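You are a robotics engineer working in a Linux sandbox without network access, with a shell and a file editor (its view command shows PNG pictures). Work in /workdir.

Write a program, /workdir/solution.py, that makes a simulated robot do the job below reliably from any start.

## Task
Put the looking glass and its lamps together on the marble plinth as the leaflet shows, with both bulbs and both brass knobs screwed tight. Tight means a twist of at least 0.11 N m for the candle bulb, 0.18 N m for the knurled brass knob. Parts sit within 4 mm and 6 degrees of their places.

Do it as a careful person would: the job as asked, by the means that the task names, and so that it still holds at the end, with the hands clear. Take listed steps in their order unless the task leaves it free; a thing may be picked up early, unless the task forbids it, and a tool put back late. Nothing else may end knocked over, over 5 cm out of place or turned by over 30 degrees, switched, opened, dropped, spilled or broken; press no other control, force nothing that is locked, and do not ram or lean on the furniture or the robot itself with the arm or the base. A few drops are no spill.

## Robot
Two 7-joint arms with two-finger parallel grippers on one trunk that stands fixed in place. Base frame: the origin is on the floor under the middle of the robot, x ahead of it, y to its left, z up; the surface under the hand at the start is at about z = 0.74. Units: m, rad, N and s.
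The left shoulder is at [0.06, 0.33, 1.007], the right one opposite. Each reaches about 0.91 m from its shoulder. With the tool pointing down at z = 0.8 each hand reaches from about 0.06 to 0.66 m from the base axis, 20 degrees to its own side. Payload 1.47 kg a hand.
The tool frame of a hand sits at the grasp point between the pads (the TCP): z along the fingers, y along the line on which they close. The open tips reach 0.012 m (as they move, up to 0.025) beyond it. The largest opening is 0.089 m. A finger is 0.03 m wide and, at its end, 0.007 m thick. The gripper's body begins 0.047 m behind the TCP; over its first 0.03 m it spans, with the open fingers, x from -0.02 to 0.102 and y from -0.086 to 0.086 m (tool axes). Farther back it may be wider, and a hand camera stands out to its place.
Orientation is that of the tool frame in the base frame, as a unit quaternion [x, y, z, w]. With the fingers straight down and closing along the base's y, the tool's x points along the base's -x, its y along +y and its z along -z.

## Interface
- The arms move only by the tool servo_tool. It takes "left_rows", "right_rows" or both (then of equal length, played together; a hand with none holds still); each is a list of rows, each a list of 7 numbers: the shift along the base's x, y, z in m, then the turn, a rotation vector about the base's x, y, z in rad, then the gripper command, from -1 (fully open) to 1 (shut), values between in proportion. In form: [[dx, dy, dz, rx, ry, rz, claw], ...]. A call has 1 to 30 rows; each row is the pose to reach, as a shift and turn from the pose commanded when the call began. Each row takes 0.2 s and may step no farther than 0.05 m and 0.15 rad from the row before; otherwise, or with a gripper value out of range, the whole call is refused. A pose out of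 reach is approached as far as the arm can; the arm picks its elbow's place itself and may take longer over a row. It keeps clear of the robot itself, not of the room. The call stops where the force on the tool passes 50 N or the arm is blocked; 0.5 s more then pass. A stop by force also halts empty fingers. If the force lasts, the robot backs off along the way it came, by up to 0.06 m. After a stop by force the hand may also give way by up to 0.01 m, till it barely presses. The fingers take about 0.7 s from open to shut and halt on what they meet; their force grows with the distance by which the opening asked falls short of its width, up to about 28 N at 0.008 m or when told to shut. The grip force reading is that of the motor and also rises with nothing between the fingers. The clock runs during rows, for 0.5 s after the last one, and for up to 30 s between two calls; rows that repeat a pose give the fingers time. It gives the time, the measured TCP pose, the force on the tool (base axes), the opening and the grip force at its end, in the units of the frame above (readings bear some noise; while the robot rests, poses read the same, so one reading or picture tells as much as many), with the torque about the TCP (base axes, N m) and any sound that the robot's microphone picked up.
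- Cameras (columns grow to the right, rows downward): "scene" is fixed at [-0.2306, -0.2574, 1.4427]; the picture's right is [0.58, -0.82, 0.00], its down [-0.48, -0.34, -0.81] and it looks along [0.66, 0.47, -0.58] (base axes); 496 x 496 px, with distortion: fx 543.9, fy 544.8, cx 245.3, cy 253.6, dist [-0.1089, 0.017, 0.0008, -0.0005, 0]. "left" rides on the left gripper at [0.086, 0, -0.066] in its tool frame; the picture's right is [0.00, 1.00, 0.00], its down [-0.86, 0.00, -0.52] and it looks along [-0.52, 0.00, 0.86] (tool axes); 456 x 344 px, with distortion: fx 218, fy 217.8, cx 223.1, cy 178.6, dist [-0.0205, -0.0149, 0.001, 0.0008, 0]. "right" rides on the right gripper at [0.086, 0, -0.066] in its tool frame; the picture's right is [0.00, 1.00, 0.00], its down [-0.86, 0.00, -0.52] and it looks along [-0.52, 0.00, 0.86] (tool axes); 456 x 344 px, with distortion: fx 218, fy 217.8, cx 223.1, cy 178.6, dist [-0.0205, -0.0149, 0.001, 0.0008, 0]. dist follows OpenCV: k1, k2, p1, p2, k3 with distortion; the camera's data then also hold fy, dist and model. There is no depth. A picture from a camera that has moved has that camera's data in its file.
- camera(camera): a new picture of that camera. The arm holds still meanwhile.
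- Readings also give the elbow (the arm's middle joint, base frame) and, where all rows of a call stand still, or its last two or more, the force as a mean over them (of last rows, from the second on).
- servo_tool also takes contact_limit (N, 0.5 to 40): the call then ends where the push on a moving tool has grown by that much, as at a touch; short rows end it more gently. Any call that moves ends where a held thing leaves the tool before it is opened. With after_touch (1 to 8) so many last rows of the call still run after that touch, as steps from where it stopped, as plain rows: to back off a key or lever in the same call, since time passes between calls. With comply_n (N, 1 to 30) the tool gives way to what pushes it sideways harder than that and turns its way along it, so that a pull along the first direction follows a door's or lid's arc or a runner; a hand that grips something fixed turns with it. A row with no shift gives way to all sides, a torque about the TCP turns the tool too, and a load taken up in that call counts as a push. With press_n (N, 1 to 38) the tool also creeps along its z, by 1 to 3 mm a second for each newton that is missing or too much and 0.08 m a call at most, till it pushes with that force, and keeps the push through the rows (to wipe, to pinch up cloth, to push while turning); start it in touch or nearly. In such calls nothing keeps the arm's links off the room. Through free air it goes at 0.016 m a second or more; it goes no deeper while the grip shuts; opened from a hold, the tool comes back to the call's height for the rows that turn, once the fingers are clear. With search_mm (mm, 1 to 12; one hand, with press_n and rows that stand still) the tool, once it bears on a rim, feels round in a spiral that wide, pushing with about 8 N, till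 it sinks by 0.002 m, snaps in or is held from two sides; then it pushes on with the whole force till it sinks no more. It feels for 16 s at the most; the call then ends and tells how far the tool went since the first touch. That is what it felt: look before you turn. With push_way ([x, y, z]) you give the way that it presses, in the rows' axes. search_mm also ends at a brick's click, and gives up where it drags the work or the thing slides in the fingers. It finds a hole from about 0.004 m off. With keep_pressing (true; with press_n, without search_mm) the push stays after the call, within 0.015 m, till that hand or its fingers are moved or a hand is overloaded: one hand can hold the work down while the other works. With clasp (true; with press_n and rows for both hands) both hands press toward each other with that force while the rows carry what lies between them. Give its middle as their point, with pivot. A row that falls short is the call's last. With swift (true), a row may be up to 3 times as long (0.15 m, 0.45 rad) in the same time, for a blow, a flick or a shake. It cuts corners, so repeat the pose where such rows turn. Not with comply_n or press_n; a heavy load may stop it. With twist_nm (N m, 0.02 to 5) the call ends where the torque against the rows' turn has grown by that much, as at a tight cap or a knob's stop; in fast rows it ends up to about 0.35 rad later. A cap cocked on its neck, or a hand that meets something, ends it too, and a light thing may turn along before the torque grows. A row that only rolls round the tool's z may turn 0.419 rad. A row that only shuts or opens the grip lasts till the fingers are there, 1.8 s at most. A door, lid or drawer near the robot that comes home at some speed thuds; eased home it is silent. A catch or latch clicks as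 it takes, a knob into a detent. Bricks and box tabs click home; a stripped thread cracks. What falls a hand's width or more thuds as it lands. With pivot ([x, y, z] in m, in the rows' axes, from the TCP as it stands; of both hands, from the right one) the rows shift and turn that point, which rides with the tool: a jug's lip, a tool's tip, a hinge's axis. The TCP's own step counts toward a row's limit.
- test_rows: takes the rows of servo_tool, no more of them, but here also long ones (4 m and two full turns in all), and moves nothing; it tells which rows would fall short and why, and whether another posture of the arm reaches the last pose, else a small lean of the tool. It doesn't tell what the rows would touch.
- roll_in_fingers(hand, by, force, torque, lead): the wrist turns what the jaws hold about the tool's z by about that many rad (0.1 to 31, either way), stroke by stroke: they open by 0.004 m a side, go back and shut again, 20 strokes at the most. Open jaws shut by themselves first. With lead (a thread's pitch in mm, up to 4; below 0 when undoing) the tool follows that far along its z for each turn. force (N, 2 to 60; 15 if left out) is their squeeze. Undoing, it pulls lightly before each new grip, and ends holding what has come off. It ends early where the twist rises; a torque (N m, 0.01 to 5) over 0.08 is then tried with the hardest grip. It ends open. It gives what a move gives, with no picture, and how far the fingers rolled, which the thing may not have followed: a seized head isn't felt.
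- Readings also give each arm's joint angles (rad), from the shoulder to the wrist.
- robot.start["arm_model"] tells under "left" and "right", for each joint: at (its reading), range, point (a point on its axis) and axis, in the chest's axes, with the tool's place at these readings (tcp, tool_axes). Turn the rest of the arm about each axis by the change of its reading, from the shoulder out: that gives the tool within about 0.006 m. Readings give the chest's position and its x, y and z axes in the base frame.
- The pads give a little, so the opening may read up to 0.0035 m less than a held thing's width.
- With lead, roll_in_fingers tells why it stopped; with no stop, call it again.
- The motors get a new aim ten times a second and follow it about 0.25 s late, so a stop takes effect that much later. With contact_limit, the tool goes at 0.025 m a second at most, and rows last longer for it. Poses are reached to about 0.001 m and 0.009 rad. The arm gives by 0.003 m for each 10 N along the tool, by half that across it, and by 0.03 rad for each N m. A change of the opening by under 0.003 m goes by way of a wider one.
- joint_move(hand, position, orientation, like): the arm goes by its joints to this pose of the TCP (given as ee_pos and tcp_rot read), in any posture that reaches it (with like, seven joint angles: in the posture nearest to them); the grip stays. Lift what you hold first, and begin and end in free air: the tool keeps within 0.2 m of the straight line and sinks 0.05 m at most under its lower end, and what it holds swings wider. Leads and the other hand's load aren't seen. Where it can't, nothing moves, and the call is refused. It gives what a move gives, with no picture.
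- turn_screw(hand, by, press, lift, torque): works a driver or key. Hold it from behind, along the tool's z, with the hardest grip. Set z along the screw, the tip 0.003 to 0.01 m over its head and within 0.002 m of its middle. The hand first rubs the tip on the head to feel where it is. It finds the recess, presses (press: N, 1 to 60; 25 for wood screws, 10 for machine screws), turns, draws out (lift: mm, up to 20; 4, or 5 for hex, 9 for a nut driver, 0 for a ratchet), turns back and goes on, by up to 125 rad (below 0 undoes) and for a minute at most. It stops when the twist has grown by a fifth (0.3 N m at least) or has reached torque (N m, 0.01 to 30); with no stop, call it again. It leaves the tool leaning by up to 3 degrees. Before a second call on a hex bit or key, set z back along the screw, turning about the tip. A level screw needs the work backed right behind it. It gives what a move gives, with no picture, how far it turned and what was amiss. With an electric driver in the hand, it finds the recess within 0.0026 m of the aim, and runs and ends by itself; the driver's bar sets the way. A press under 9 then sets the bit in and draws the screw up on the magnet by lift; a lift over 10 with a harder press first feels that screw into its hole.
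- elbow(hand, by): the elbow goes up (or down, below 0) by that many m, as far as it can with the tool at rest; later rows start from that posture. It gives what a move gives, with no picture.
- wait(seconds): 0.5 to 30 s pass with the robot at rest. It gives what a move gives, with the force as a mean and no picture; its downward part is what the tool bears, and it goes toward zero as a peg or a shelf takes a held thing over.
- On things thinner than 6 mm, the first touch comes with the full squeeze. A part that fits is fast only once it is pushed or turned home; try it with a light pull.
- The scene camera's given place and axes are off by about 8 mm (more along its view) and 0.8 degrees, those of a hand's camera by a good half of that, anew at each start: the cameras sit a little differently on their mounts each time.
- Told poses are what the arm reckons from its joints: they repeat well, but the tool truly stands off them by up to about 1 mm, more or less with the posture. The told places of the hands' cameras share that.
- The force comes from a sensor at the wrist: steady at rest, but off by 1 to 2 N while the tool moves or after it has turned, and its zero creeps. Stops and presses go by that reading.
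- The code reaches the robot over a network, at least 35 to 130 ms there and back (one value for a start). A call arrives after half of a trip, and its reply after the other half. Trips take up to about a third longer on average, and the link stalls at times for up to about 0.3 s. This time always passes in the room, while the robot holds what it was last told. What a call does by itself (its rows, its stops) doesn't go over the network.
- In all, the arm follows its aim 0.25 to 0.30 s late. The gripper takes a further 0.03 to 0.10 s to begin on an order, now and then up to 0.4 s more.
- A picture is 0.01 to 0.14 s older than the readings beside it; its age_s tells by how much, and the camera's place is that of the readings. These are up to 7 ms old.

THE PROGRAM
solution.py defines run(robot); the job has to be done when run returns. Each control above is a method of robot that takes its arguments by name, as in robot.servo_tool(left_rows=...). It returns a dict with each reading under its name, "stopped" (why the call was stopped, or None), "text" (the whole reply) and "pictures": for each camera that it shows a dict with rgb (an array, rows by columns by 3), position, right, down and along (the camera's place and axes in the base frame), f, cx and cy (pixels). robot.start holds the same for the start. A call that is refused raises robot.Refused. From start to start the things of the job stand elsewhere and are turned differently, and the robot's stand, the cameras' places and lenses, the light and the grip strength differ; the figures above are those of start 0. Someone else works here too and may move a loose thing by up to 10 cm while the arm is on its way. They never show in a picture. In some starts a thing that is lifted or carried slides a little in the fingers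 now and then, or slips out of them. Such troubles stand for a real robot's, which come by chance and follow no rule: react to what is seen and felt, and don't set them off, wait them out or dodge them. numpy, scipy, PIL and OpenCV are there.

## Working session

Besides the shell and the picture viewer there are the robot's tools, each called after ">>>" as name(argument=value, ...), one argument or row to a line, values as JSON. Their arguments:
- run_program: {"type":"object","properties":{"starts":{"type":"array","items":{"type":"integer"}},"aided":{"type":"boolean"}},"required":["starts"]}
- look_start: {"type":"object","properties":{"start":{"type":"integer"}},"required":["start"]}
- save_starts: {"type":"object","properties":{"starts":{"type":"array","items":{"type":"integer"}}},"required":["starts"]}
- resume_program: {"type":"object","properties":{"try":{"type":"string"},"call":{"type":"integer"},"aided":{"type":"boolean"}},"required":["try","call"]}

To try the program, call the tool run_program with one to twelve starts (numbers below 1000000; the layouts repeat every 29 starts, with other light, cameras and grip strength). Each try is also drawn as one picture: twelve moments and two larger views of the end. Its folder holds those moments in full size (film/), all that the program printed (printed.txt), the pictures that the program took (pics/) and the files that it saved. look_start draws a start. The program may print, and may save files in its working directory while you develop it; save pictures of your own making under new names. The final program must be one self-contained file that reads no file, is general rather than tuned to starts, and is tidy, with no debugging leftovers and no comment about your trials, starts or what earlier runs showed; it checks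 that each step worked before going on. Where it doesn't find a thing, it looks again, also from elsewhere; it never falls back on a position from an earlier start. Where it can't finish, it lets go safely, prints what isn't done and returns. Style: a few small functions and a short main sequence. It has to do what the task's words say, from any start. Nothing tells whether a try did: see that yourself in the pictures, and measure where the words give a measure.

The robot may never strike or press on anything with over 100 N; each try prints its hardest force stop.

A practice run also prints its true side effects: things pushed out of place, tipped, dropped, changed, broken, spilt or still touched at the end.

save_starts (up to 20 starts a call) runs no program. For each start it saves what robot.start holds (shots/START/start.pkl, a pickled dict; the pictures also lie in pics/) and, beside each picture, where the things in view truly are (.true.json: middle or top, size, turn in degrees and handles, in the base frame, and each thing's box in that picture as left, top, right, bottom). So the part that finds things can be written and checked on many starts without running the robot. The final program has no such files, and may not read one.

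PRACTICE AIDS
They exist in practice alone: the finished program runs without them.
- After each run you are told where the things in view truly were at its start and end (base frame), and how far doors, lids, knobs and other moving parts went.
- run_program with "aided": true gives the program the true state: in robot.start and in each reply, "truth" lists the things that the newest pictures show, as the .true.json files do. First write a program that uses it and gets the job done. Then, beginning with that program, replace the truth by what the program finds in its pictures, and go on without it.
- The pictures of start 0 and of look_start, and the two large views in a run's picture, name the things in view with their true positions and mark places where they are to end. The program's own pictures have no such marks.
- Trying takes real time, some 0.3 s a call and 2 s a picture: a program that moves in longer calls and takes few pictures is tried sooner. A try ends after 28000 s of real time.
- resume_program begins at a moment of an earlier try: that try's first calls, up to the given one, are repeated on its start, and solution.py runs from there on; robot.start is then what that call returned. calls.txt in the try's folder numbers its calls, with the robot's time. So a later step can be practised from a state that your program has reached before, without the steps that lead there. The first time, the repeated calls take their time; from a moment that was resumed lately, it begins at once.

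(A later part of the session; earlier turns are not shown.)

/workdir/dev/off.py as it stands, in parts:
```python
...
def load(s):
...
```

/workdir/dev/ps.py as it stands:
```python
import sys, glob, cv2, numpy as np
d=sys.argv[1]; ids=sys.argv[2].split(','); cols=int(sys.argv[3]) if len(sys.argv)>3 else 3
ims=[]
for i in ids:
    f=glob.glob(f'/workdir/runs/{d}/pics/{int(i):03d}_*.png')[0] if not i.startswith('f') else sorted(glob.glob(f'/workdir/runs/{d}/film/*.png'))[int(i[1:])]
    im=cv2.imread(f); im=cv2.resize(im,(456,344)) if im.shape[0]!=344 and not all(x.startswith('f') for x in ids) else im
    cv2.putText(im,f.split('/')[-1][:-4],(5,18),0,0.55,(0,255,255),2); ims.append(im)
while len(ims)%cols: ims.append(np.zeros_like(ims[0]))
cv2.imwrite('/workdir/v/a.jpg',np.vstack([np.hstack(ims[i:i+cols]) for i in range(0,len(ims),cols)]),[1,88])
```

View /workdir/v/a.jpg

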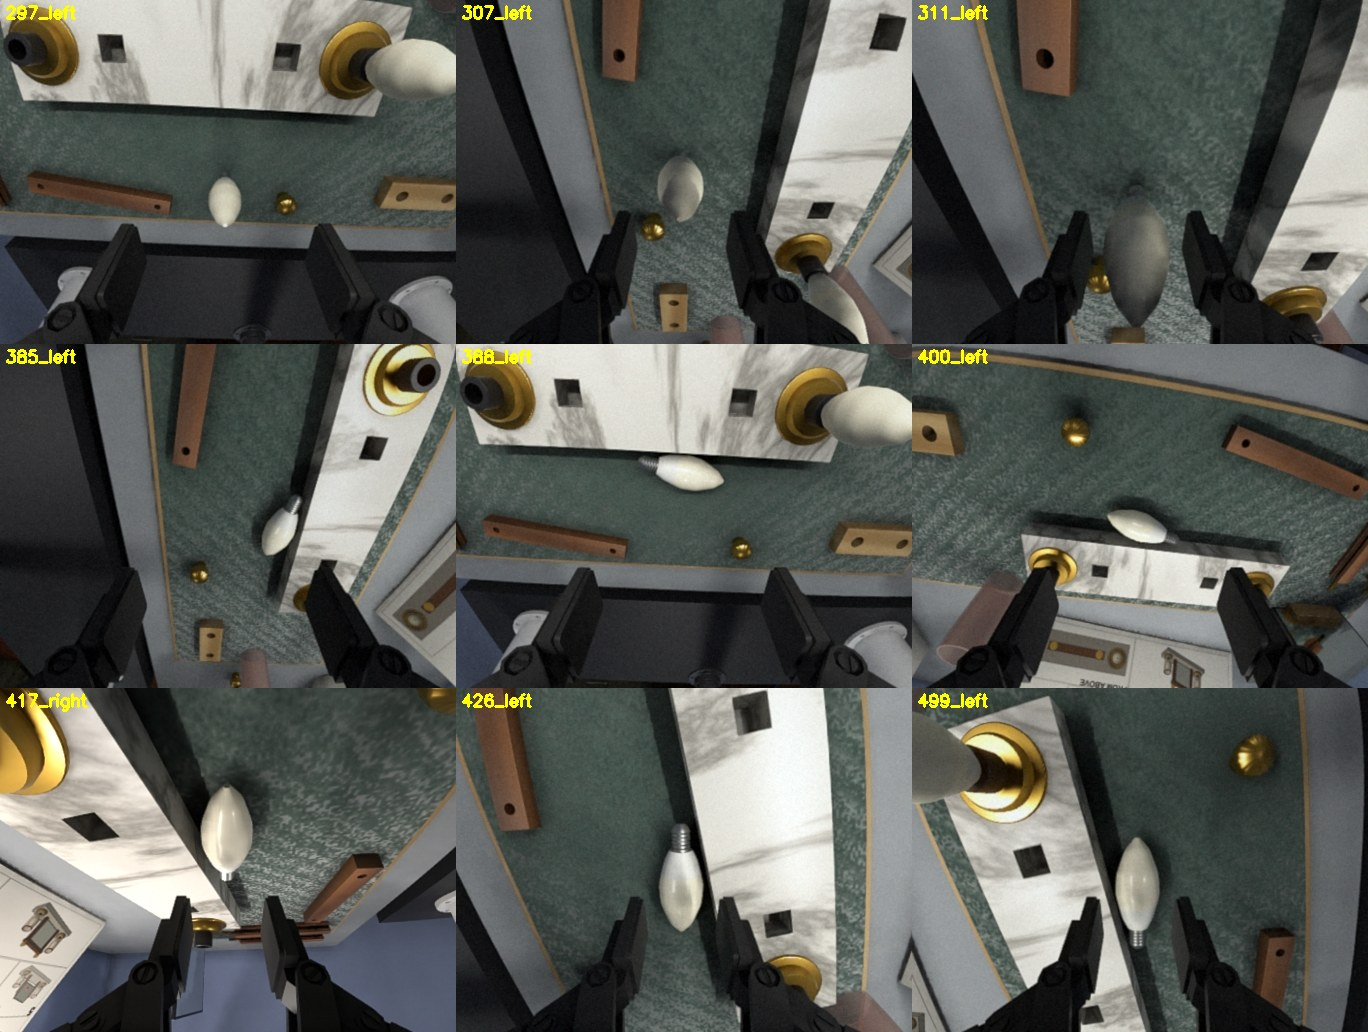

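```bash
cd /workdir; ls dev runs | head -120 | tr '\n' ' '; cat dev/off.py; cat dev/ed.py
```

```text
dev: build.sh col.py collect.py ed.py exp_common.py fmax.py fz.py hooks.py ksim.py lay.py lg.sh lib0.py lib1.py meas.py mont.py off.py probe.py ps.py rw.sh solution_032.py src_022 src_023 src_024 src_025 src_026 src_030 src_031 src_032 summ.sh survey_main.py t1.py t10.py t11.py t12.py t13.py t14.py t15.py t2.py t3.py t4.py t5.py t6.py t7.py t8.py t9.py tk.py tk2.py tk3.py tk5.py tmap.py tplan.py tplan2.py treg.py tsim.py vis0.py x0.npy  runs: 003_start0 004_start0 004_start3 005_start0 005_start3 006_start0 007_start0 008_start0 009_start0 010_start0 011_start0 012_start0 013_start0 014_start0 015_start0 016_start0 017_start0 017_start1 017_start10 017_start11 017_start2 017_start3 017_start4 017_start5 017_start6 017_start7 017_start8 017_start9 018_start3 019_start3 020_start3 021_start0 021_start1 021_start6 022_start0 022_start1 022_start10 022_start18 022_start21 022_start25 022_start28 022_start3 022_start5 022_start6 023_start0 023_start1 023_start18 023_start21 023_start25 023_start3 023_start6 023_start9 024_start21 024_start3 024_start30 024_start35 024_start39 024_start42 024_start5 024_start52 024_start54 import sys,glob,pickle,time,types
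import numpy as np
np.set_printoptions(precision=3,suppress=True,linewidth=200)
exec(compile(''.join(open(f).read() for f in sorted(glob.glob('/workdir/src/*.py'))),'src','exec'))
from PIL import Image
MOUNT0=shift(0.0863,0,-0.066)@turn(y=-31.13)@turn(z=90)
def load(s):
    D=pickle.load(open(f'/workdir/runs/017_start{s}/survey.pkl' if isinstance(s,int) else s,'rb'))
    A={h:types.SimpleNamespace(side=h,mount=MOUNT0.copy(),white=None,load=None) for h in('left','right')}; V=[]
    for h in A:
        S=[l for l in D['log'] if l['hand']==h and l['tag']=='survey']
        if S: l=S[4+(h=='right')]; a=A[h]; a.pose=l['T']; a.opening=l['w']; View(a,l['pic'])
    for l in D['log']:
        a=A[l['hand']]; a.pose=l['T']; a.opening=l['w']; v=View(a,l['pic']); v.rgb=l['pic']['rgb']; v.tag=l['tag']; v.truth=l['truth']; V.append(v)
    return A,V
def truths(V):
    T={}
    for v in V:
        for t in v.truth:
            if 'foot_top_z' in t: T[t['name'],round(t['centre'][0],3),round(t['centre'][1],3)]=t
    return list(T.values())
PAL=np.array([(0,110,0),(90,90,160),(200,200,200),(255,255,200),(255,100,255),(200,160,100),(255,220,0),(200,50,0),(0,255,255),(0,0,0)],np.uint8)
def sheet(ims,cols,out='/workdir/v/a.jpg'):
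    h=max(i.shape[0] for i in ims)+3; w=max(i.shape[1] for i in ims)+3; M=np.zeros((-(-len(ims)//cols)*h,cols*w,3),np.uint8)
    for k,i in enumerate(ims): M[k//cols*h:k//cols*h+i.shape[0],k%cols*w:k%cols*w+i.shape[1]]=i
    Image.fromarray(M).save(out,quality=92)
def crop(v,kind,pose,size=300,img=None,pad=1.3,dots=True):
    _,px,_,_=outline(v,kind,pose)[:4]; c=(px.min(0)+px.max(0))/2; k=size/(np.ptp(px,axis=0).max()*pad+6); M=np.array([[k,0,size/2-k*c[0]],[0,k,size/2-k*c[1]]])
    im=cv2.warpAffine(((v.rgb/255.)**.7*255).astype(np.uint8) if img is None else img,M,(size,size),flags=cv2.INTER_CUBIC)
    for p in (px@M[:,:2].T+M[:,2])[:9999*dots]: cv2.circle(im,tuple((p*16).astype(int)),12,(0,255,255),-1,cv2.LINE_AA,4)
    return im
KIND={k.name:k for k in (PLINTH,BULB,SHADE,POST,PANE,RAIL,KNOB)}
def mid(kind,pose):
    P=np.vstack(kind.pieces); return apply(pose,(P.min(0)+P.max(0))/2)
def stream(f):
    f=open(f,'rb')
    while True:
        try: yield pickle.load(f)
        except (EOFError,pickle.UnpicklingError): return
class Run:
    def __init__(s,r,st):
        s.dir=f'/workdir/runs/{r:03d}_start{st}'; s.L=list(stream(s.dir+'/views.pkl')); s.c={}
        s.A={h:types.SimpleNamespace(side=h,mount=[l for l in s.L if l['hand']==h][-1]['mount'],white=[l for l in s.L if l['hand']==h][-1]['white']) for h in {l['hand'] for l in s.L}}
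    def __getitem__(s,i):
        if isinstance(i,slice): return [s[j] for j in range(*i.indices(len(s.L)))]
        if i not in s.c:
            l=s.L[i]; a=s.A[l['hand']]; a.pose=l['T']; a.opening=l["w"]; a.load=l["load"]; pic=dict(l['pic'],rgb=cv2.imdecode(l['pic']['png'],1)); v=View(a,pic); v.rgb=pic['rgb']; v.tag=l['tag']; v.truth=l['truth']; v.n=i; v.w=l['w']
            v.load=l['load'] and Part(KIND[l['load'][0]],l['load'][1]); s.c[i]=v
        return s.c[i]
    def state(s,n):
        S=[x for x in stream(s.dir+'/states.pkl') if x['n']<=n][-1]; return S
    def bench(s,n,st=0):
        S=s.state(n); b=Bench(types.SimpleNamespace(start=pickle.load(open(f'/workdir/shots/{st}/start.pkl','rb'))))
        b.felt,b.clutter,b.plinth=S['felt'],S['clutter'],S['plinth']; b.loose=[Part(KIND[k],p,sc) for k,p,sc in S['loose']]; b.fitted=[Part(KIND[k],p) for k,p in S['fitted']]
        b.steps=[(faces_of(apply(b.plinth,box(38,163,9000))),MARBLE-FELT),(b.felt,FELT-TABLE)]; b.fitter.lane=-0.22,b.plinth[1,3]+0.39; b.fitter.corner=b.plinth[:3,3]+[-.53,.32,.574]
        for p in b.fitted[1:]: b.wanted.remove(p.kind)
        return b
def true_of(v,kind,pose):
    T=[t for t in v.truth if t['name'].endswith(kind.name) and 'centre' in t]; c=mid(kind,pose)
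    return min(T,key=lambda t:norm(t['centre']-c)) if T else None
def full(v,parts=(),k=1,labels=False):
    im=PAL[np.where(v.colours>0,np.log2(np.maximum(v.colours,1)),9).astype(int)] if labels else ((v.rgb/255.)**.7*255).astype(np.uint8)
    im=cv2.resize(im,None,fx=k,fy=k,interpolation=cv2.INTER_CUBIC)
    for p in parts:
        for q in outline(v,p.kind,p.pose)[1][::2]: cv2.circle(im,tuple((((q+.5)*k-.5)*16).astype(int)),10,(0,255,255),-1,cv2.LINE_AA,4)
    cv2.putText(im,str(getattr(v,'n','')),(3,12),0,.45,(255,255,0)); return im
import re
def sub(f,a,b,n=1):
    p='/workdir/src/'+[x for x in __import__('os').listdir('/workdir/src') if x.startswith(f+'_')][0]; s=open(p).read()
    assert a in s,('missing',f,a[:60]); open(p,'w').write(s.replace(a,b) if n==0 else s.replace(a,b,n))
def fn(f,name,new):
    """replace a function or method"""
    p='/workdir/src/'+[x for x in __import__('os').listdir('/workdir/src') if x.startswith(f+'_')][0]; s=open(p).read()
    m=re.search(r'^( *)def '+name+r'\(.*\n(?:\n*\1 .*\n)*',s,re.M); assert m,name
    open(p,'w').write(s[:m.start()]+(new.strip('\n')+'\n' if new else '')+(s[m.end():] if new else s[m.end():].lstrip('\n')))
```

```bash
cd /workdir && for d in runs/02[5-9]_* runs/03[01]_*; do [ -f $d/log.txt ] && grep -h TROUBLE $d/log.txt | sed "s|^|$(basename $d) |" ; done | cut -c1-130 | grep -v "out of reach" | head -90
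```

```text
025_start60 [1588|c736|v143] TROUBLE the knob is not where it was seen
025_start65 [1130|c552|v109] TROUBLE the post is not where it was seen
025_start66 [852|c419|v62] TROUBLE the shade does not go into its place
025_start66 [994|c507|v68] TROUBLE the shade does not go into its place
025_start70 [753|c324|v72] TROUBLE the post is not where it was seen
025_start72 [752|c347|v64] TROUBLE the shade does not go into its place
025_start72 [892|c437|v70] TROUBLE the shade does not go into its place
025_start73 [694|c318|v71] TROUBLE the post is not where it was seen
025_start73 [1479|c697|v141] TROUBLE the knob slipped out of the fingers
025_start73 [1480|c698|v141] TROUBLE stopped in row 2 (right hand): the held thing left the tool; the commanded pose is now the me
025_start74 [741|c321|v72] TROUBLE the post is not where it was seen
025_start78 [979|c477|v97] TROUBLE the post is not where it was seen
026_start108 [932|c449|v86] TROUBLE the post is not where it was seen
026_start112 [838|c404|v85] TROUBLE the hand met something on its way to the knob
026_start112 [878|c427|v90] TROUBLE the hand met something on its way to the knob
026_start112 [917|c450|v95] TROUBLE the hand met something on its way to the knob
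026_start114 [1434|c661|v130] TROUBLE joint_move was refused: it found no way there; nothing moved
026_start88 [856|c408|v86] TROUBLE the post is not where it was seen
026_start90 [1606|c773|v149] TROUBLE the hand met something on its way to the knob
026_start90 [1646|c796|v154] TROUBLE the hand met something on its way to the knob
026_start90 [1685|c819|v159] TROUBLE the hand met something on its way to the knob
026_start90 [1769|c883|v176] TROUBLE the hand met something on its way to the knob
026_start90 [1810|c907|v181] TROUBLE the hand met something on its way to the knob
026_start90 [1850|c930|v186] TROUBLE the hand met something on its way to the knob
026_start90 [1935|c994|v203] TROUBLE the hand met something on its way to the knob
026_start90 [1976|c1017|v208] TROUBLE the hand met something on its way to the knob
026_start90 [2019|c1040|v213] TROUBLE the hand met something on its way to the knob
026_start90 [2107|c1104|v230] TROUBLE the hand met something on its way to the knob
026_start90 [2146|c1127|v235] TROUBLE the hand met something on its way to the knob
026_start90 [2186|c1150|v240] TROUBLE the hand met something on its way to the knob
026_start90 [2272|c1214|v257] TROUBLE the hand met something on its way to the knob
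026_start96 [559|c241|v57] TROUBLE the knob is not where it was seen
026_start96 [618|c278|v66] TROUBLE the hand met something on its way to the knob
026_start96 [654|c301|v71] TROUBLE the hand met something on its way to the knob
026_start96 [748|c362|v88] TROUBLE the hand met something on its way to the knob
026_start96 [790|c385|v93] TROUBLE the hand met something on its way to the knob
026_start96 [831|c408|v98] TROUBLE the hand met something on its way to the knob
026_start96 [921|c470|v115] TROUBLE the hand met something on its way to the knob
026_start96 [961|c493|v120] TROUBLE the hand met something on its way to the knob
026_start96 [1000|c517|v125] TROUBLE the hand met something on its way to the knob
026_start97 [1261|c684|v134] TROUBLE the knob slipped out of the fingers
026_start97 [1326|c730|v144] TROUBLE joint_move was refused: it found no way there; nothing moved
026_start97 [1393|c770|v150] TROUBLE joint_move was refused: it found no way there; nothing moved
026_start97 [1499|c847|v168] TROUBLE joint_move was refused: it found no way there; nothing moved
026_start97 [1567|c887|v174] TROUBLE joint_move was refused: it found no way there; nothing moved
026_start97 [1635|c927|v180] TROUBLE joint_move was refused: it found no way there; nothing moved
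026_start97 [1741|c1004|v198] TROUBLE joint_move was refused: it found no way there; nothing moved
026_start97 [1809|c1044|v204] TROUBLE joint_move was refused: it found no way there; nothing moved
026_start97 [1878|c1083|v210] TROUBLE joint_move was refused: it found no way there; nothing moved
026_start97 [1987|c1160|v228] TROUBLE joint_move was refused: it found no way there; nothing moved
026_start97 [2056|c1200|v234] TROUBLE joint_move was refused: it found no way there; nothing moved
026_start97 [2125|c1240|v240] TROUBLE joint_move was refused: it found no way there; nothing moved
026_start97 [2235|c1317|v258] TROUBLE joint_move was refused: it found no way there; nothing moved
030_start112 [786|c332|v72] TROUBLE the post is not where it was seen
030_start112 [1197|c551|v111] TROUBLE the fingers missed the knob
030_start112 [1254|c586|v118] TROUBLE the fingers missed the knob
030_start112 [1303|c616|v124] TROUBLE the hand met something on its way to the knob
030_start112 [1411|c688|v142] TROUBLE the hand met something on its way to the knob
030_start112 [1999|c942|v187] TROUBLE the knob slipped out of the fingers
030_start112 [2000|c943|v187] TROUBLE stopped in row 2 (left hand): the held thing left the tool; the commanded pose is now the me
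030_start115 [638|c283|v64] TROUBLE the knob slipped out of the fingers
030_start115 [1038|c521|v108] TROUBLE the post slipped out of the fingers
030_start115 [1217|c625|v124] TROUBLE the post does not go into its place
030_start115 [1607|c879|v166] TROUBLE the knob does not go into its place
030_start129 [597|c299|v48] TROUBLE the bulb does not go into its place
030_start129 [961|c466|v68] TROUBLE the shade does not go into its place
030_start129 [1363|c688|v102] TROUBLE the post does not go into its place
030_start139 [717|c305|v66] TROUBLE the post slipped out of the fingers
030_start90 [1784|c814|v155] TROUBLE stopped in row 6 (left hand): the arm was blocked; the commanded pose is now the measured one
030_start90 [1785|c815|v155] TROUBLE stopped in row 2 (left hand): the arm was blocked; the commanded pose is now the measured one
030_start90 [1786|c816|v155] TROUBLE stopped in row 2 (left hand): the arm was blocked; the commanded pose is now the measured one
030_start90 [1787|c817|v155] TROUBLE stopped in row 2 (left hand): the arm was blocked (forearm on something outside); the command
030_start90 [1788|c818|v155] TROUBLE stopped in row 2 (left hand): the arm was blocked; the commanded pose is now the measured one
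030_start90 [1795|c819|v155] TROUBLE stopped in row 2 (left hand): the arm was blocked; the commanded pose is now the measured one
030_start90 [1797|c820|v155] TROUBLE stopped in row 2 (left hand): the arm was blocked (forearm on something outside); the command
030_start90 [1798|c821|v155] TROUBLE stopped in row 2 (left hand): the arm was blocked (forearm on something outside); the command
030_start97 [867|c399|v84] TROUBLE the post slipped out of the fingers
031_start141 [1335|c648|v122] TROUBLE the knob slipped out of the fingers
031_start141 [1335|c649|v122] TROUBLE stopped in row 1 (right hand): the held thing left the tool; the commanded pose is now the m
031_start146 [894|c387|v78] TROUBLE the post does not go into its place
031_start146 [1331|c640|v122] TROUBLE the knob slipped out of the fingers
031_start148 [1513|c720|v132] TROUBLE the post slipped out of the fingers
031_start148 [1613|c778|v142] TROUBLE the post slipped out of the fingers
031_start148 [1994|c1011|v183] TROUBLE the knob slipped out of the fingers
031_start148 [2177|c1124|v205] TROUBLE the knob is not where it was seen
031_start154 [547|c210|v50] TROUBLE the knob slipped out of the fingers
```

```bash
cd /workdir && cat > dev/pl.py <<'E'
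import sys, glob, json, os, numpy as np
d=sys.argv[1]; a,b=int(sys.argv[2]),int(sys.argv[3]); only=sys.argv[4] if len(sys.argv)>4 else ''
cams=[l.split() for l in open(f'/workdir/runs/{d}/calls.txt') if 'camera' in l]
fs=sorted(glob.glob(f'/workdir/runs/{d}/pics/*.json'), key=lambda f:int(os.path.basename(f).split('_')[0]))[3:]
for c,f in zip(cams,fs):
    if a<=int(c[0])<=b and only in f:
        j=json.load(open(f)); print(f'c{c[0]}/{float(c[1]):.0f}s', os.path.basename(f)[:-5].replace('_left','L').replace('_right','R'), ','.join(f'{x:.2f}' for x in j['position']), end=' | ')
print()
E
python dev/pl.py 032_start209 55 1100 right
```

```text
c55/82s 068R 0.65,-0.16,1.16 | c58/85s 071R 0.65,-0.00,1.16 | c61/92s 075R 0.35,0.09,1.12 | c64/96s 079R 0.43,0.18,1.12 | c67/100s 082R 0.52,0.10,1.12 | c70/104s 086R 0.44,0.01,1.12 | c144/358s 173R 0.28,-0.32,0.97 | c147/362s 176R 0.45,-0.23,0.97 | c150/366s 179R 0.36,-0.06,0.97 | c153/370s 182R 0.19,-0.15,0.97 | c159/386s 189R 0.32,-0.23,0.93 | c163/392s 193R 0.32,-0.23,0.87 | c180/425s 212R 0.34,-0.05,0.99 | c183/429s 215R 0.51,0.04,0.99 | c186/433s 218R 0.60,-0.12,0.99 | c189/437s 221R 0.44,-0.22,0.99 | c194/452s 227R 0.45,-0.14,0.99 | c197/456s 230R 0.63,-0.10,0.99 | c200/460s 233R 0.68,-0.29,0.99 | c203/464s 236R 0.49,-0.33,0.99 | c215/492s 249R 0.49,-0.33,0.99 | c218/496s 253R 0.68,-0.28,0.99 | c221/500s 256R 0.63,-0.09,0.99 | c224/504s 259R 0.44,-0.14,0.99 | c229/519s 264R 0.45,-0.33,0.99 | c232/523s 268R 0.64,-0.29,0.99 | c235/527s 271R 0.60,-0.10,0.99 | c238/531s 274R 0.41,-0.15,0.99 | c249/559s 286R 0.46,-0.01,1.15 | c252/562s 289R 0.46,-0.19,1.15 | c255/565s 292R 0.46,-0.36,1.15 | c258/568s 295R 0.63,-0.35,1.16 | c261/571s 298R 0.63,-0.19,1.16 | c264/574s 301R 0.63,-0.03,1.16 | c289/623s 328R 0.45,-0.33,0.99 | c292/627s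 331R 0.64,-0.29,0.99 | c295/630s 334R 0.60,-0.10,0.99 | c298/634s 337R 0.41,-0.15,0.99 | c304/651s 344R 0.54,-0.25,0.93 | c308/656s 348R 0.54,-0.25,0.87 | c325/691s 366R 0.48,-0.23,0.99 | c328/695s 369R 0.65,-0.14,0.99 | c331/698s 372R 0.56,0.03,0.99 | c334/702s 375R 0.39,-0.06,0.99 | c446/977s 493R 0.33,-0.38,0.97 | c449/981s 496R 0.52,-0.35,0.97 | c452/985s 499R 0.49,-0.16,0.97 | c455/989s 502R 0.30,-0.19,0.97 | c461/1003s 508R 0.43,-0.39,0.85 | c465/1008s 512R 0.43,-0.39,0.79 | c482/1042s 530R 0.45,-0.24,1.00 | c485/1046s 533R 0.62,-0.15,1.00 | c488/1050s 536R 0.53,0.02,1.00 | c491/1054s 539R 0.36,-0.07,1.00 | c783/1571s 839R 0.27,0.30,0.90 | c787/1577s 843R 0.27,0.30,0.84 | c844/1680s 901R 0.45,-0.24,1.05 | c847/1684s 904R 0.62,-0.15,1.05 | c850/1688s 907R 0.53,0.02,1.05 | c853/1692s 910R 0.36,-0.07,1.05 | 
```

View /workdir/runs/032_start209/film.png

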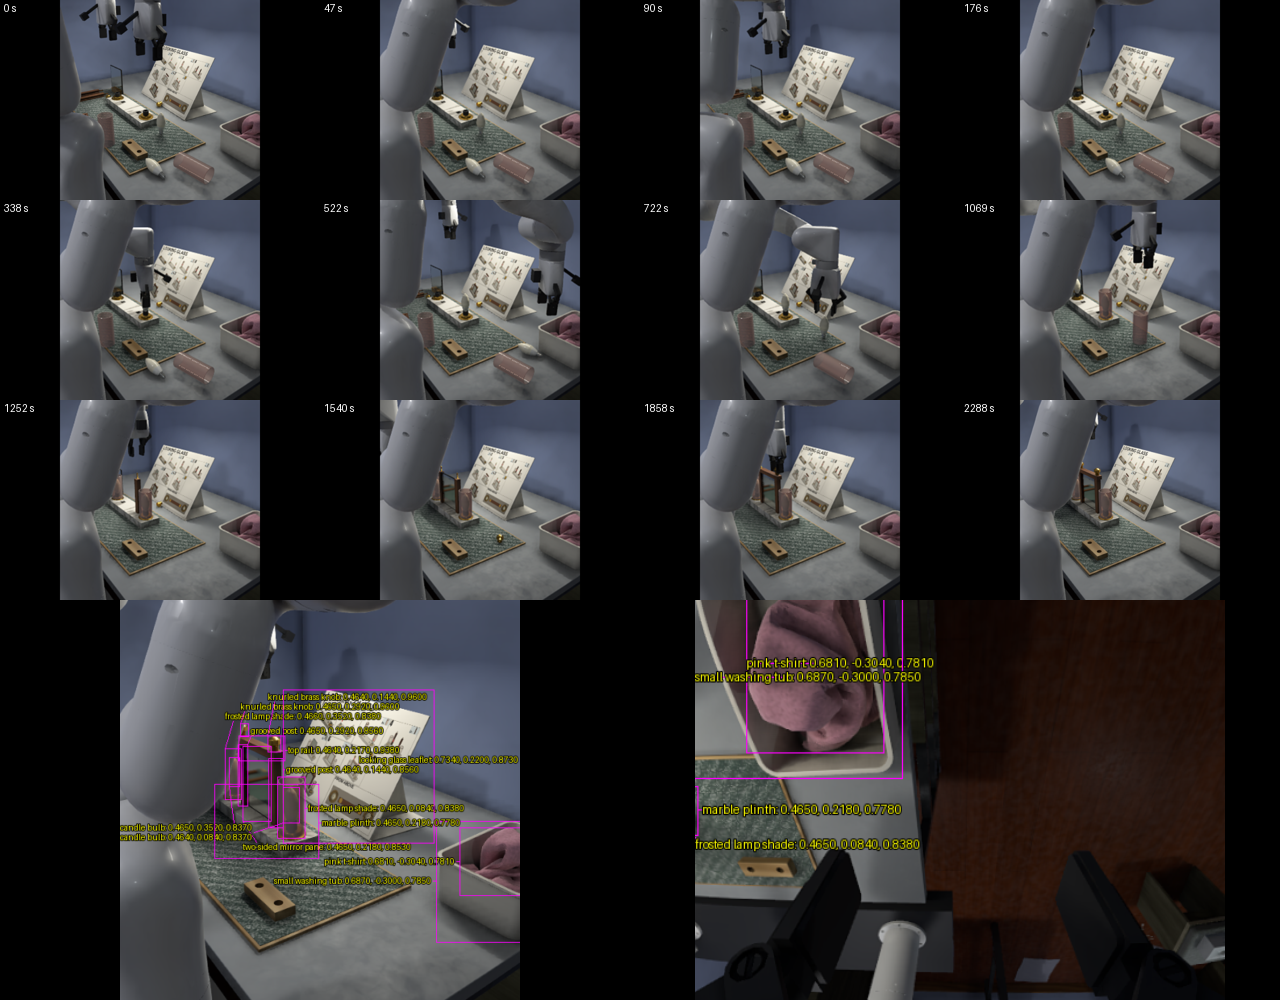

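```bash
cd /workdir && python dev/pl.py 032_start209 160 310 left; python dev/ps.py 032_start209 193,212,215,218,221,227,233,253,268,331,344,348 4
```

```text
c209/479s 243L 0.56,-0.25,0.94 | c244/548s 280L 0.49,-0.11,0.84 | c269/582s 307L 0.46,0.07,1.15 | c272/585s 310L 0.56,0.11,1.16 | c275/589s 313L 0.56,0.29,1.16 | c278/592s 316L 0.56,0.47,1.16 | c281/594s 319L 0.48,0.43,1.15 | c284/598s 322L 0.46,0.27,1.15 | 
```

View /workdir/v/a.jpg

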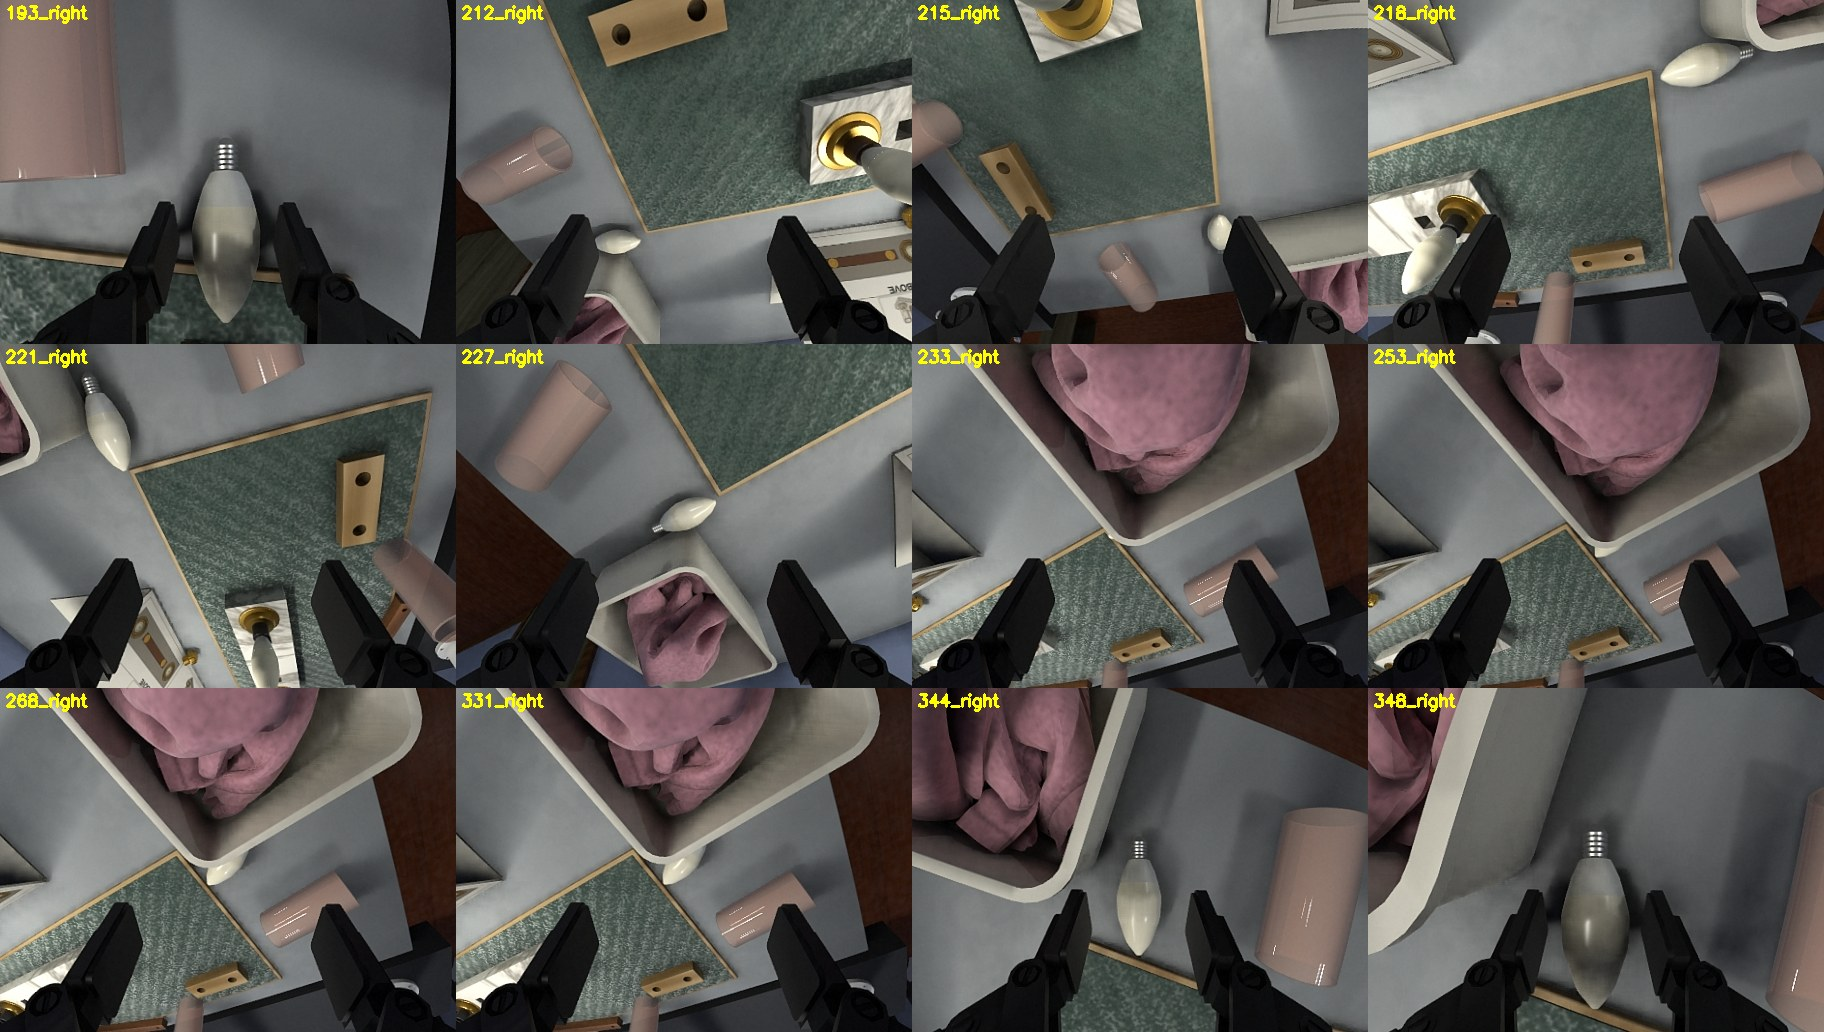

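```bash
cd /workdir && cat > dev/topple.py <<'E'
import glob,re,collections,sys
st=collections.Counter()
for f in sorted(glob.glob(sys.argv[1] if len(sys.argv)>1 else '/workdir/runs/0[23][0-9]_start*/log.txt')):
    if int(f.split('/')[-2][:3])<24: continue
    L=open(f).read().split('\n'); plan=None
    for i,l in enumerate(L):
        if '  plan ' in l: plan=l
        if '  approach  ' in l and plan and 'FINAL' not in plan:
            kind,lean0=re.search(r'(\w+)@.*lean ([\d.]+)',l).groups(); tl=re.search(r'lean (\d+)',plan)[1]
            for m in L[i+1:i+40]:
                if 'TROUBLE' in m: break
                if 'found' in m and kind+'@' in m:
                    # all found lines in this batch
                    j=L.index(m); batch=[x for x in L[j:j+8] if 'found' in x and kind+'@' in x and x.split(']')[0]==m.split(']')[0]]
                    tgt=[float(x) for x in re.search(r'-> \[(.*?)\]',plan)[1].split()]
                    def d(x):
                        c=[float(v) for v in re.search(r'@\[(.*?)\]',x)[1].split()]; return ((c[0]-tgt[0])**2+(c[1]-tgt[1])**2)**.5
                    b=min(batch,key=d); lean1=float(re.search(r'lean ([\d.]+)',b)[1]); ok=lean1<15 or tl!='0' or lean1>165 and kind=='shade'
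                    low=[x.split('->')[1].split()[0] for x in L[i+1:j] if 'lower ->' in x]
                    st[kind,'lying' if float(lean0)>15 else 'up',ok]+=1
                    if kind=='bulb' or not ok: print(f.split('/')[-2],l.split(']')[0],kind,lean0,'low',low,'->',lean1,f'{d(b)*1000:.1f}mm', '' if ok else 'FELL')
                    break
for k in sorted(st): print(k,st[k])
E
python dev/topple.py
```

```text
024_start21 [380|c201|v54 bulb 60.0 low ['0.2'] -> 0.0 1.6mm 
024_start3 [320|c162|v42 bulb 93.0 low ['-0.8'] -> 93.7 46.5mm 
024_start3 [387|c198|v48 bulb 95.6 low ['2.0'] -> 94.4 48.2mm 
024_start3 [446|c234|v54 bulb 95.6 low ['-0.8'] -> 0.0 1.4mm 
024_start30 [342|c161|v42 bulb 0.0 low ['-0.1'] -> 0.0 1.0mm 
024_start35 [384|c198|v48 bulb 78.0 low ['0.7'] -> 0.0 2.5mm 
024_start39 [193|c124|v34 bulb 0.0 low ['0.3'] -> 0.0 0.7mm 
024_start39 [264|c162|v40 bulb 0.0 low ['-0.0'] -> 0.0 0.2mm 
024_start39 [333|c200|v46 bulb 0.0 low ['-0.2'] -> 0.0 1.0mm 
024_start39 [408|c238|v52 bulb 0.0 low ['0.1'] -> 0.0 0.9mm 
024_start39 [478|c276|v58 bulb 0.0 low ['0.1'] -> 0.0 0.1mm 
024_start39 [545|c314|v64 bulb 0.0 low ['0.2'] -> 0.0 0.4mm 
024_start39 [618|c352|v70 bulb 0.0 low ['-0.1'] -> 0.0 0.7mm 
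024_start39 [692|c390|v76 bulb 0.0 low ['-0.5'] -> 0.0 2.2mm 
024_start39 [771|c428|v82 bulb 0.0 low ['-0.1'] -> 0.0 0.4mm 
024_start39 [840|c466|v88 bulb 0.0 low ['-0.1'] -> 0.0 0.9mm 
024_start39 [910|c504|v94 bulb 0.0 low ['0.0'] -> 0.0 0.3mm 
024_start42 [198|c122|v34 bulb 0.3 low ['-1.0'] -> 0.0 0.4mm 
024_start5 [341|c162|v42 bulb 95.4 low ['1.3'] -> 86.9 106.9mm FELL
024_start5 [432|c213|v52 bulb 86.4 low ['-0.3'] -> 0.0 1.1mm 
024_start57 [327|c161|v42 bulb 0.0 low ['-0.0'] -> 0.0 1.9mm 
025_start60 [280|c160|v40 bulb 0.0 low ['-0.2'] -> 0.0 1.2mm 
025_start65 [221|c127|v34 bulb 0.0 low ['0.3'] -> 0.0 0.2mm 
025_start65 [491|c241|v54 bulb 0.0 low ['-0.1'] -> 0.0 0.4mm 
025_start66 [419|c206|v42 bulb 0.0 low ['-0.0'] -> 0.0 1.0mm 
025_start70 [363|c164|v42 bulb 0.0 low ['-0.0'] -> 0.0 1.1mm 
025_start73 [343|c164|v42 bulb 0.0 low ['0.1'] -> 0.0 1.1mm 
025_start75 [201|c123|v34 bulb 0.0 low ['-0.1'] -> 0.0 1.8mm 
025_start78 [206|c123|v34 bulb 0.0 low ['0.2'] -> 0.0 0.4mm 
026_start100 [193|c122|v34 bulb 0.2 low ['0.6'] -> 0.0 1.5mm 
026_start108 [367|c177|v42 bulb 60.2 low ['0.3'] -> 0.0 2.1mm 
026_start88 [346|c163|v42 bulb 0.0 low ['0.1'] -> 0.0 0.9mm 
026_start90 [328|c162|v42 bulb 95.3 low ['-0.5'] -> 94.3 46.9mm 
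026_start90 [397|c198|v48 bulb 96.4 low ['2.1'] -> 95.1 48.4mm 
026_start90 [461|c235|v54 bulb 95.2 low ['0.6'] -> 0.0 3.8mm 
026_start92 [351|c163|v42 bulb 95.4 low ['0.1'] -> 0.0 1.0mm 
026_start93 [415|c199|v48 bulb 76.8 low ['0.2'] -> 0.0 0.7mm 
026_start97 [200|c124|v34 bulb 0.0 low ['-0.2'] -> 0.0 0.6mm 
026_start97 [403|c202|v48 bulb 0.0 low ['0.4'] -> 0.0 0.5mm 
030_start115 [360|c163|v42 bulb 0.0 low ['0.4'] -> 0.0 1.2mm 
030_start119 [378|c163|v42 bulb 94.1 low ['0.2'] -> 93.8 50.5mm 
030_start119 [451|c199|v48 bulb 94.8 low ['0.1'] -> 0.0 0.3mm 
030_start129 [222|c123|v34 bulb 0.0 low ['-0.1'] -> 0.0 2.5mm 
030_start90 [370|c164|v42 bulb 96.2 low ['-1.3'] -> 94.3 44.4mm 
030_start90 [440|c200|v48 bulb 96.1 low ['2.2'] -> 95.4 48.2mm 
030_start90 [509|c237|v54 bulb 94.7 low ['0.4'] -> 0.0 0.9mm 
030_start97 [217|c124|v34 bulb 0.0 low ['0.0'] -> 0.0 0.6mm 
030_start97 [438|c201|v48 bulb 0.0 low ['-0.1'] -> 0.0 0.6mm 
031_start146 [380|c162|v42 bulb 0.0 low ['-0.0'] -> 0.0 2.3mm 
031_start147 [223|c123|v34 bulb 0.0 low ['0.2'] -> 0.0 2.5mm 
031_start148 [364|c160|v42 bulb 92.7 low ['1.1'] -> 93.7 46.2mm 
031_start148 [432|c196|v48 bulb 94.5 low ['0.9'] -> 94.5 47.4mm 
031_start148 [496|c232|v54 bulb 94.9 low ['0.7'] -> 94.4 46.8mm 
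031_start148 [556|c268|v60 bulb 95.5 low ['2.0'] -> 94.3 47.9mm 
031_start148 [621|c305|v66 bulb 95.5 low ['2.1'] -> 94.6 22.1mm FELL
031_start148 [726|c357|v76 bulb 95.2 low ['-0.1'] -> 0.0 1.0mm 
031_start153 [391|c164|v42 bulb 0.0 low ['-0.2'] -> 0.0 0.3mm 
031_start157 [378|c164|v42 bulb 0.0 low ['-0.0'] -> 0.0 0.9mm 
031_start158 [225|c123|v34 bulb 0.7 low ['1.2'] -> 0.0 2.4mm 
031_start162 [214|c122|v34 bulb 0.0 low ['0.3'] -> 0.0 0.9mm 
('bulb', 'lying', False) 2
('bulb', 'lying', True) 22
('bulb', 'up', True) 36
('knob', 'lying', True) 27
('knob', 'up', True) 40
('post', 'lying', True) 118
('post', 'up', True) 1
('rail', 'up', True) 20
('shade', 'lying', True) 17
('shade', 'up', True) 36
```

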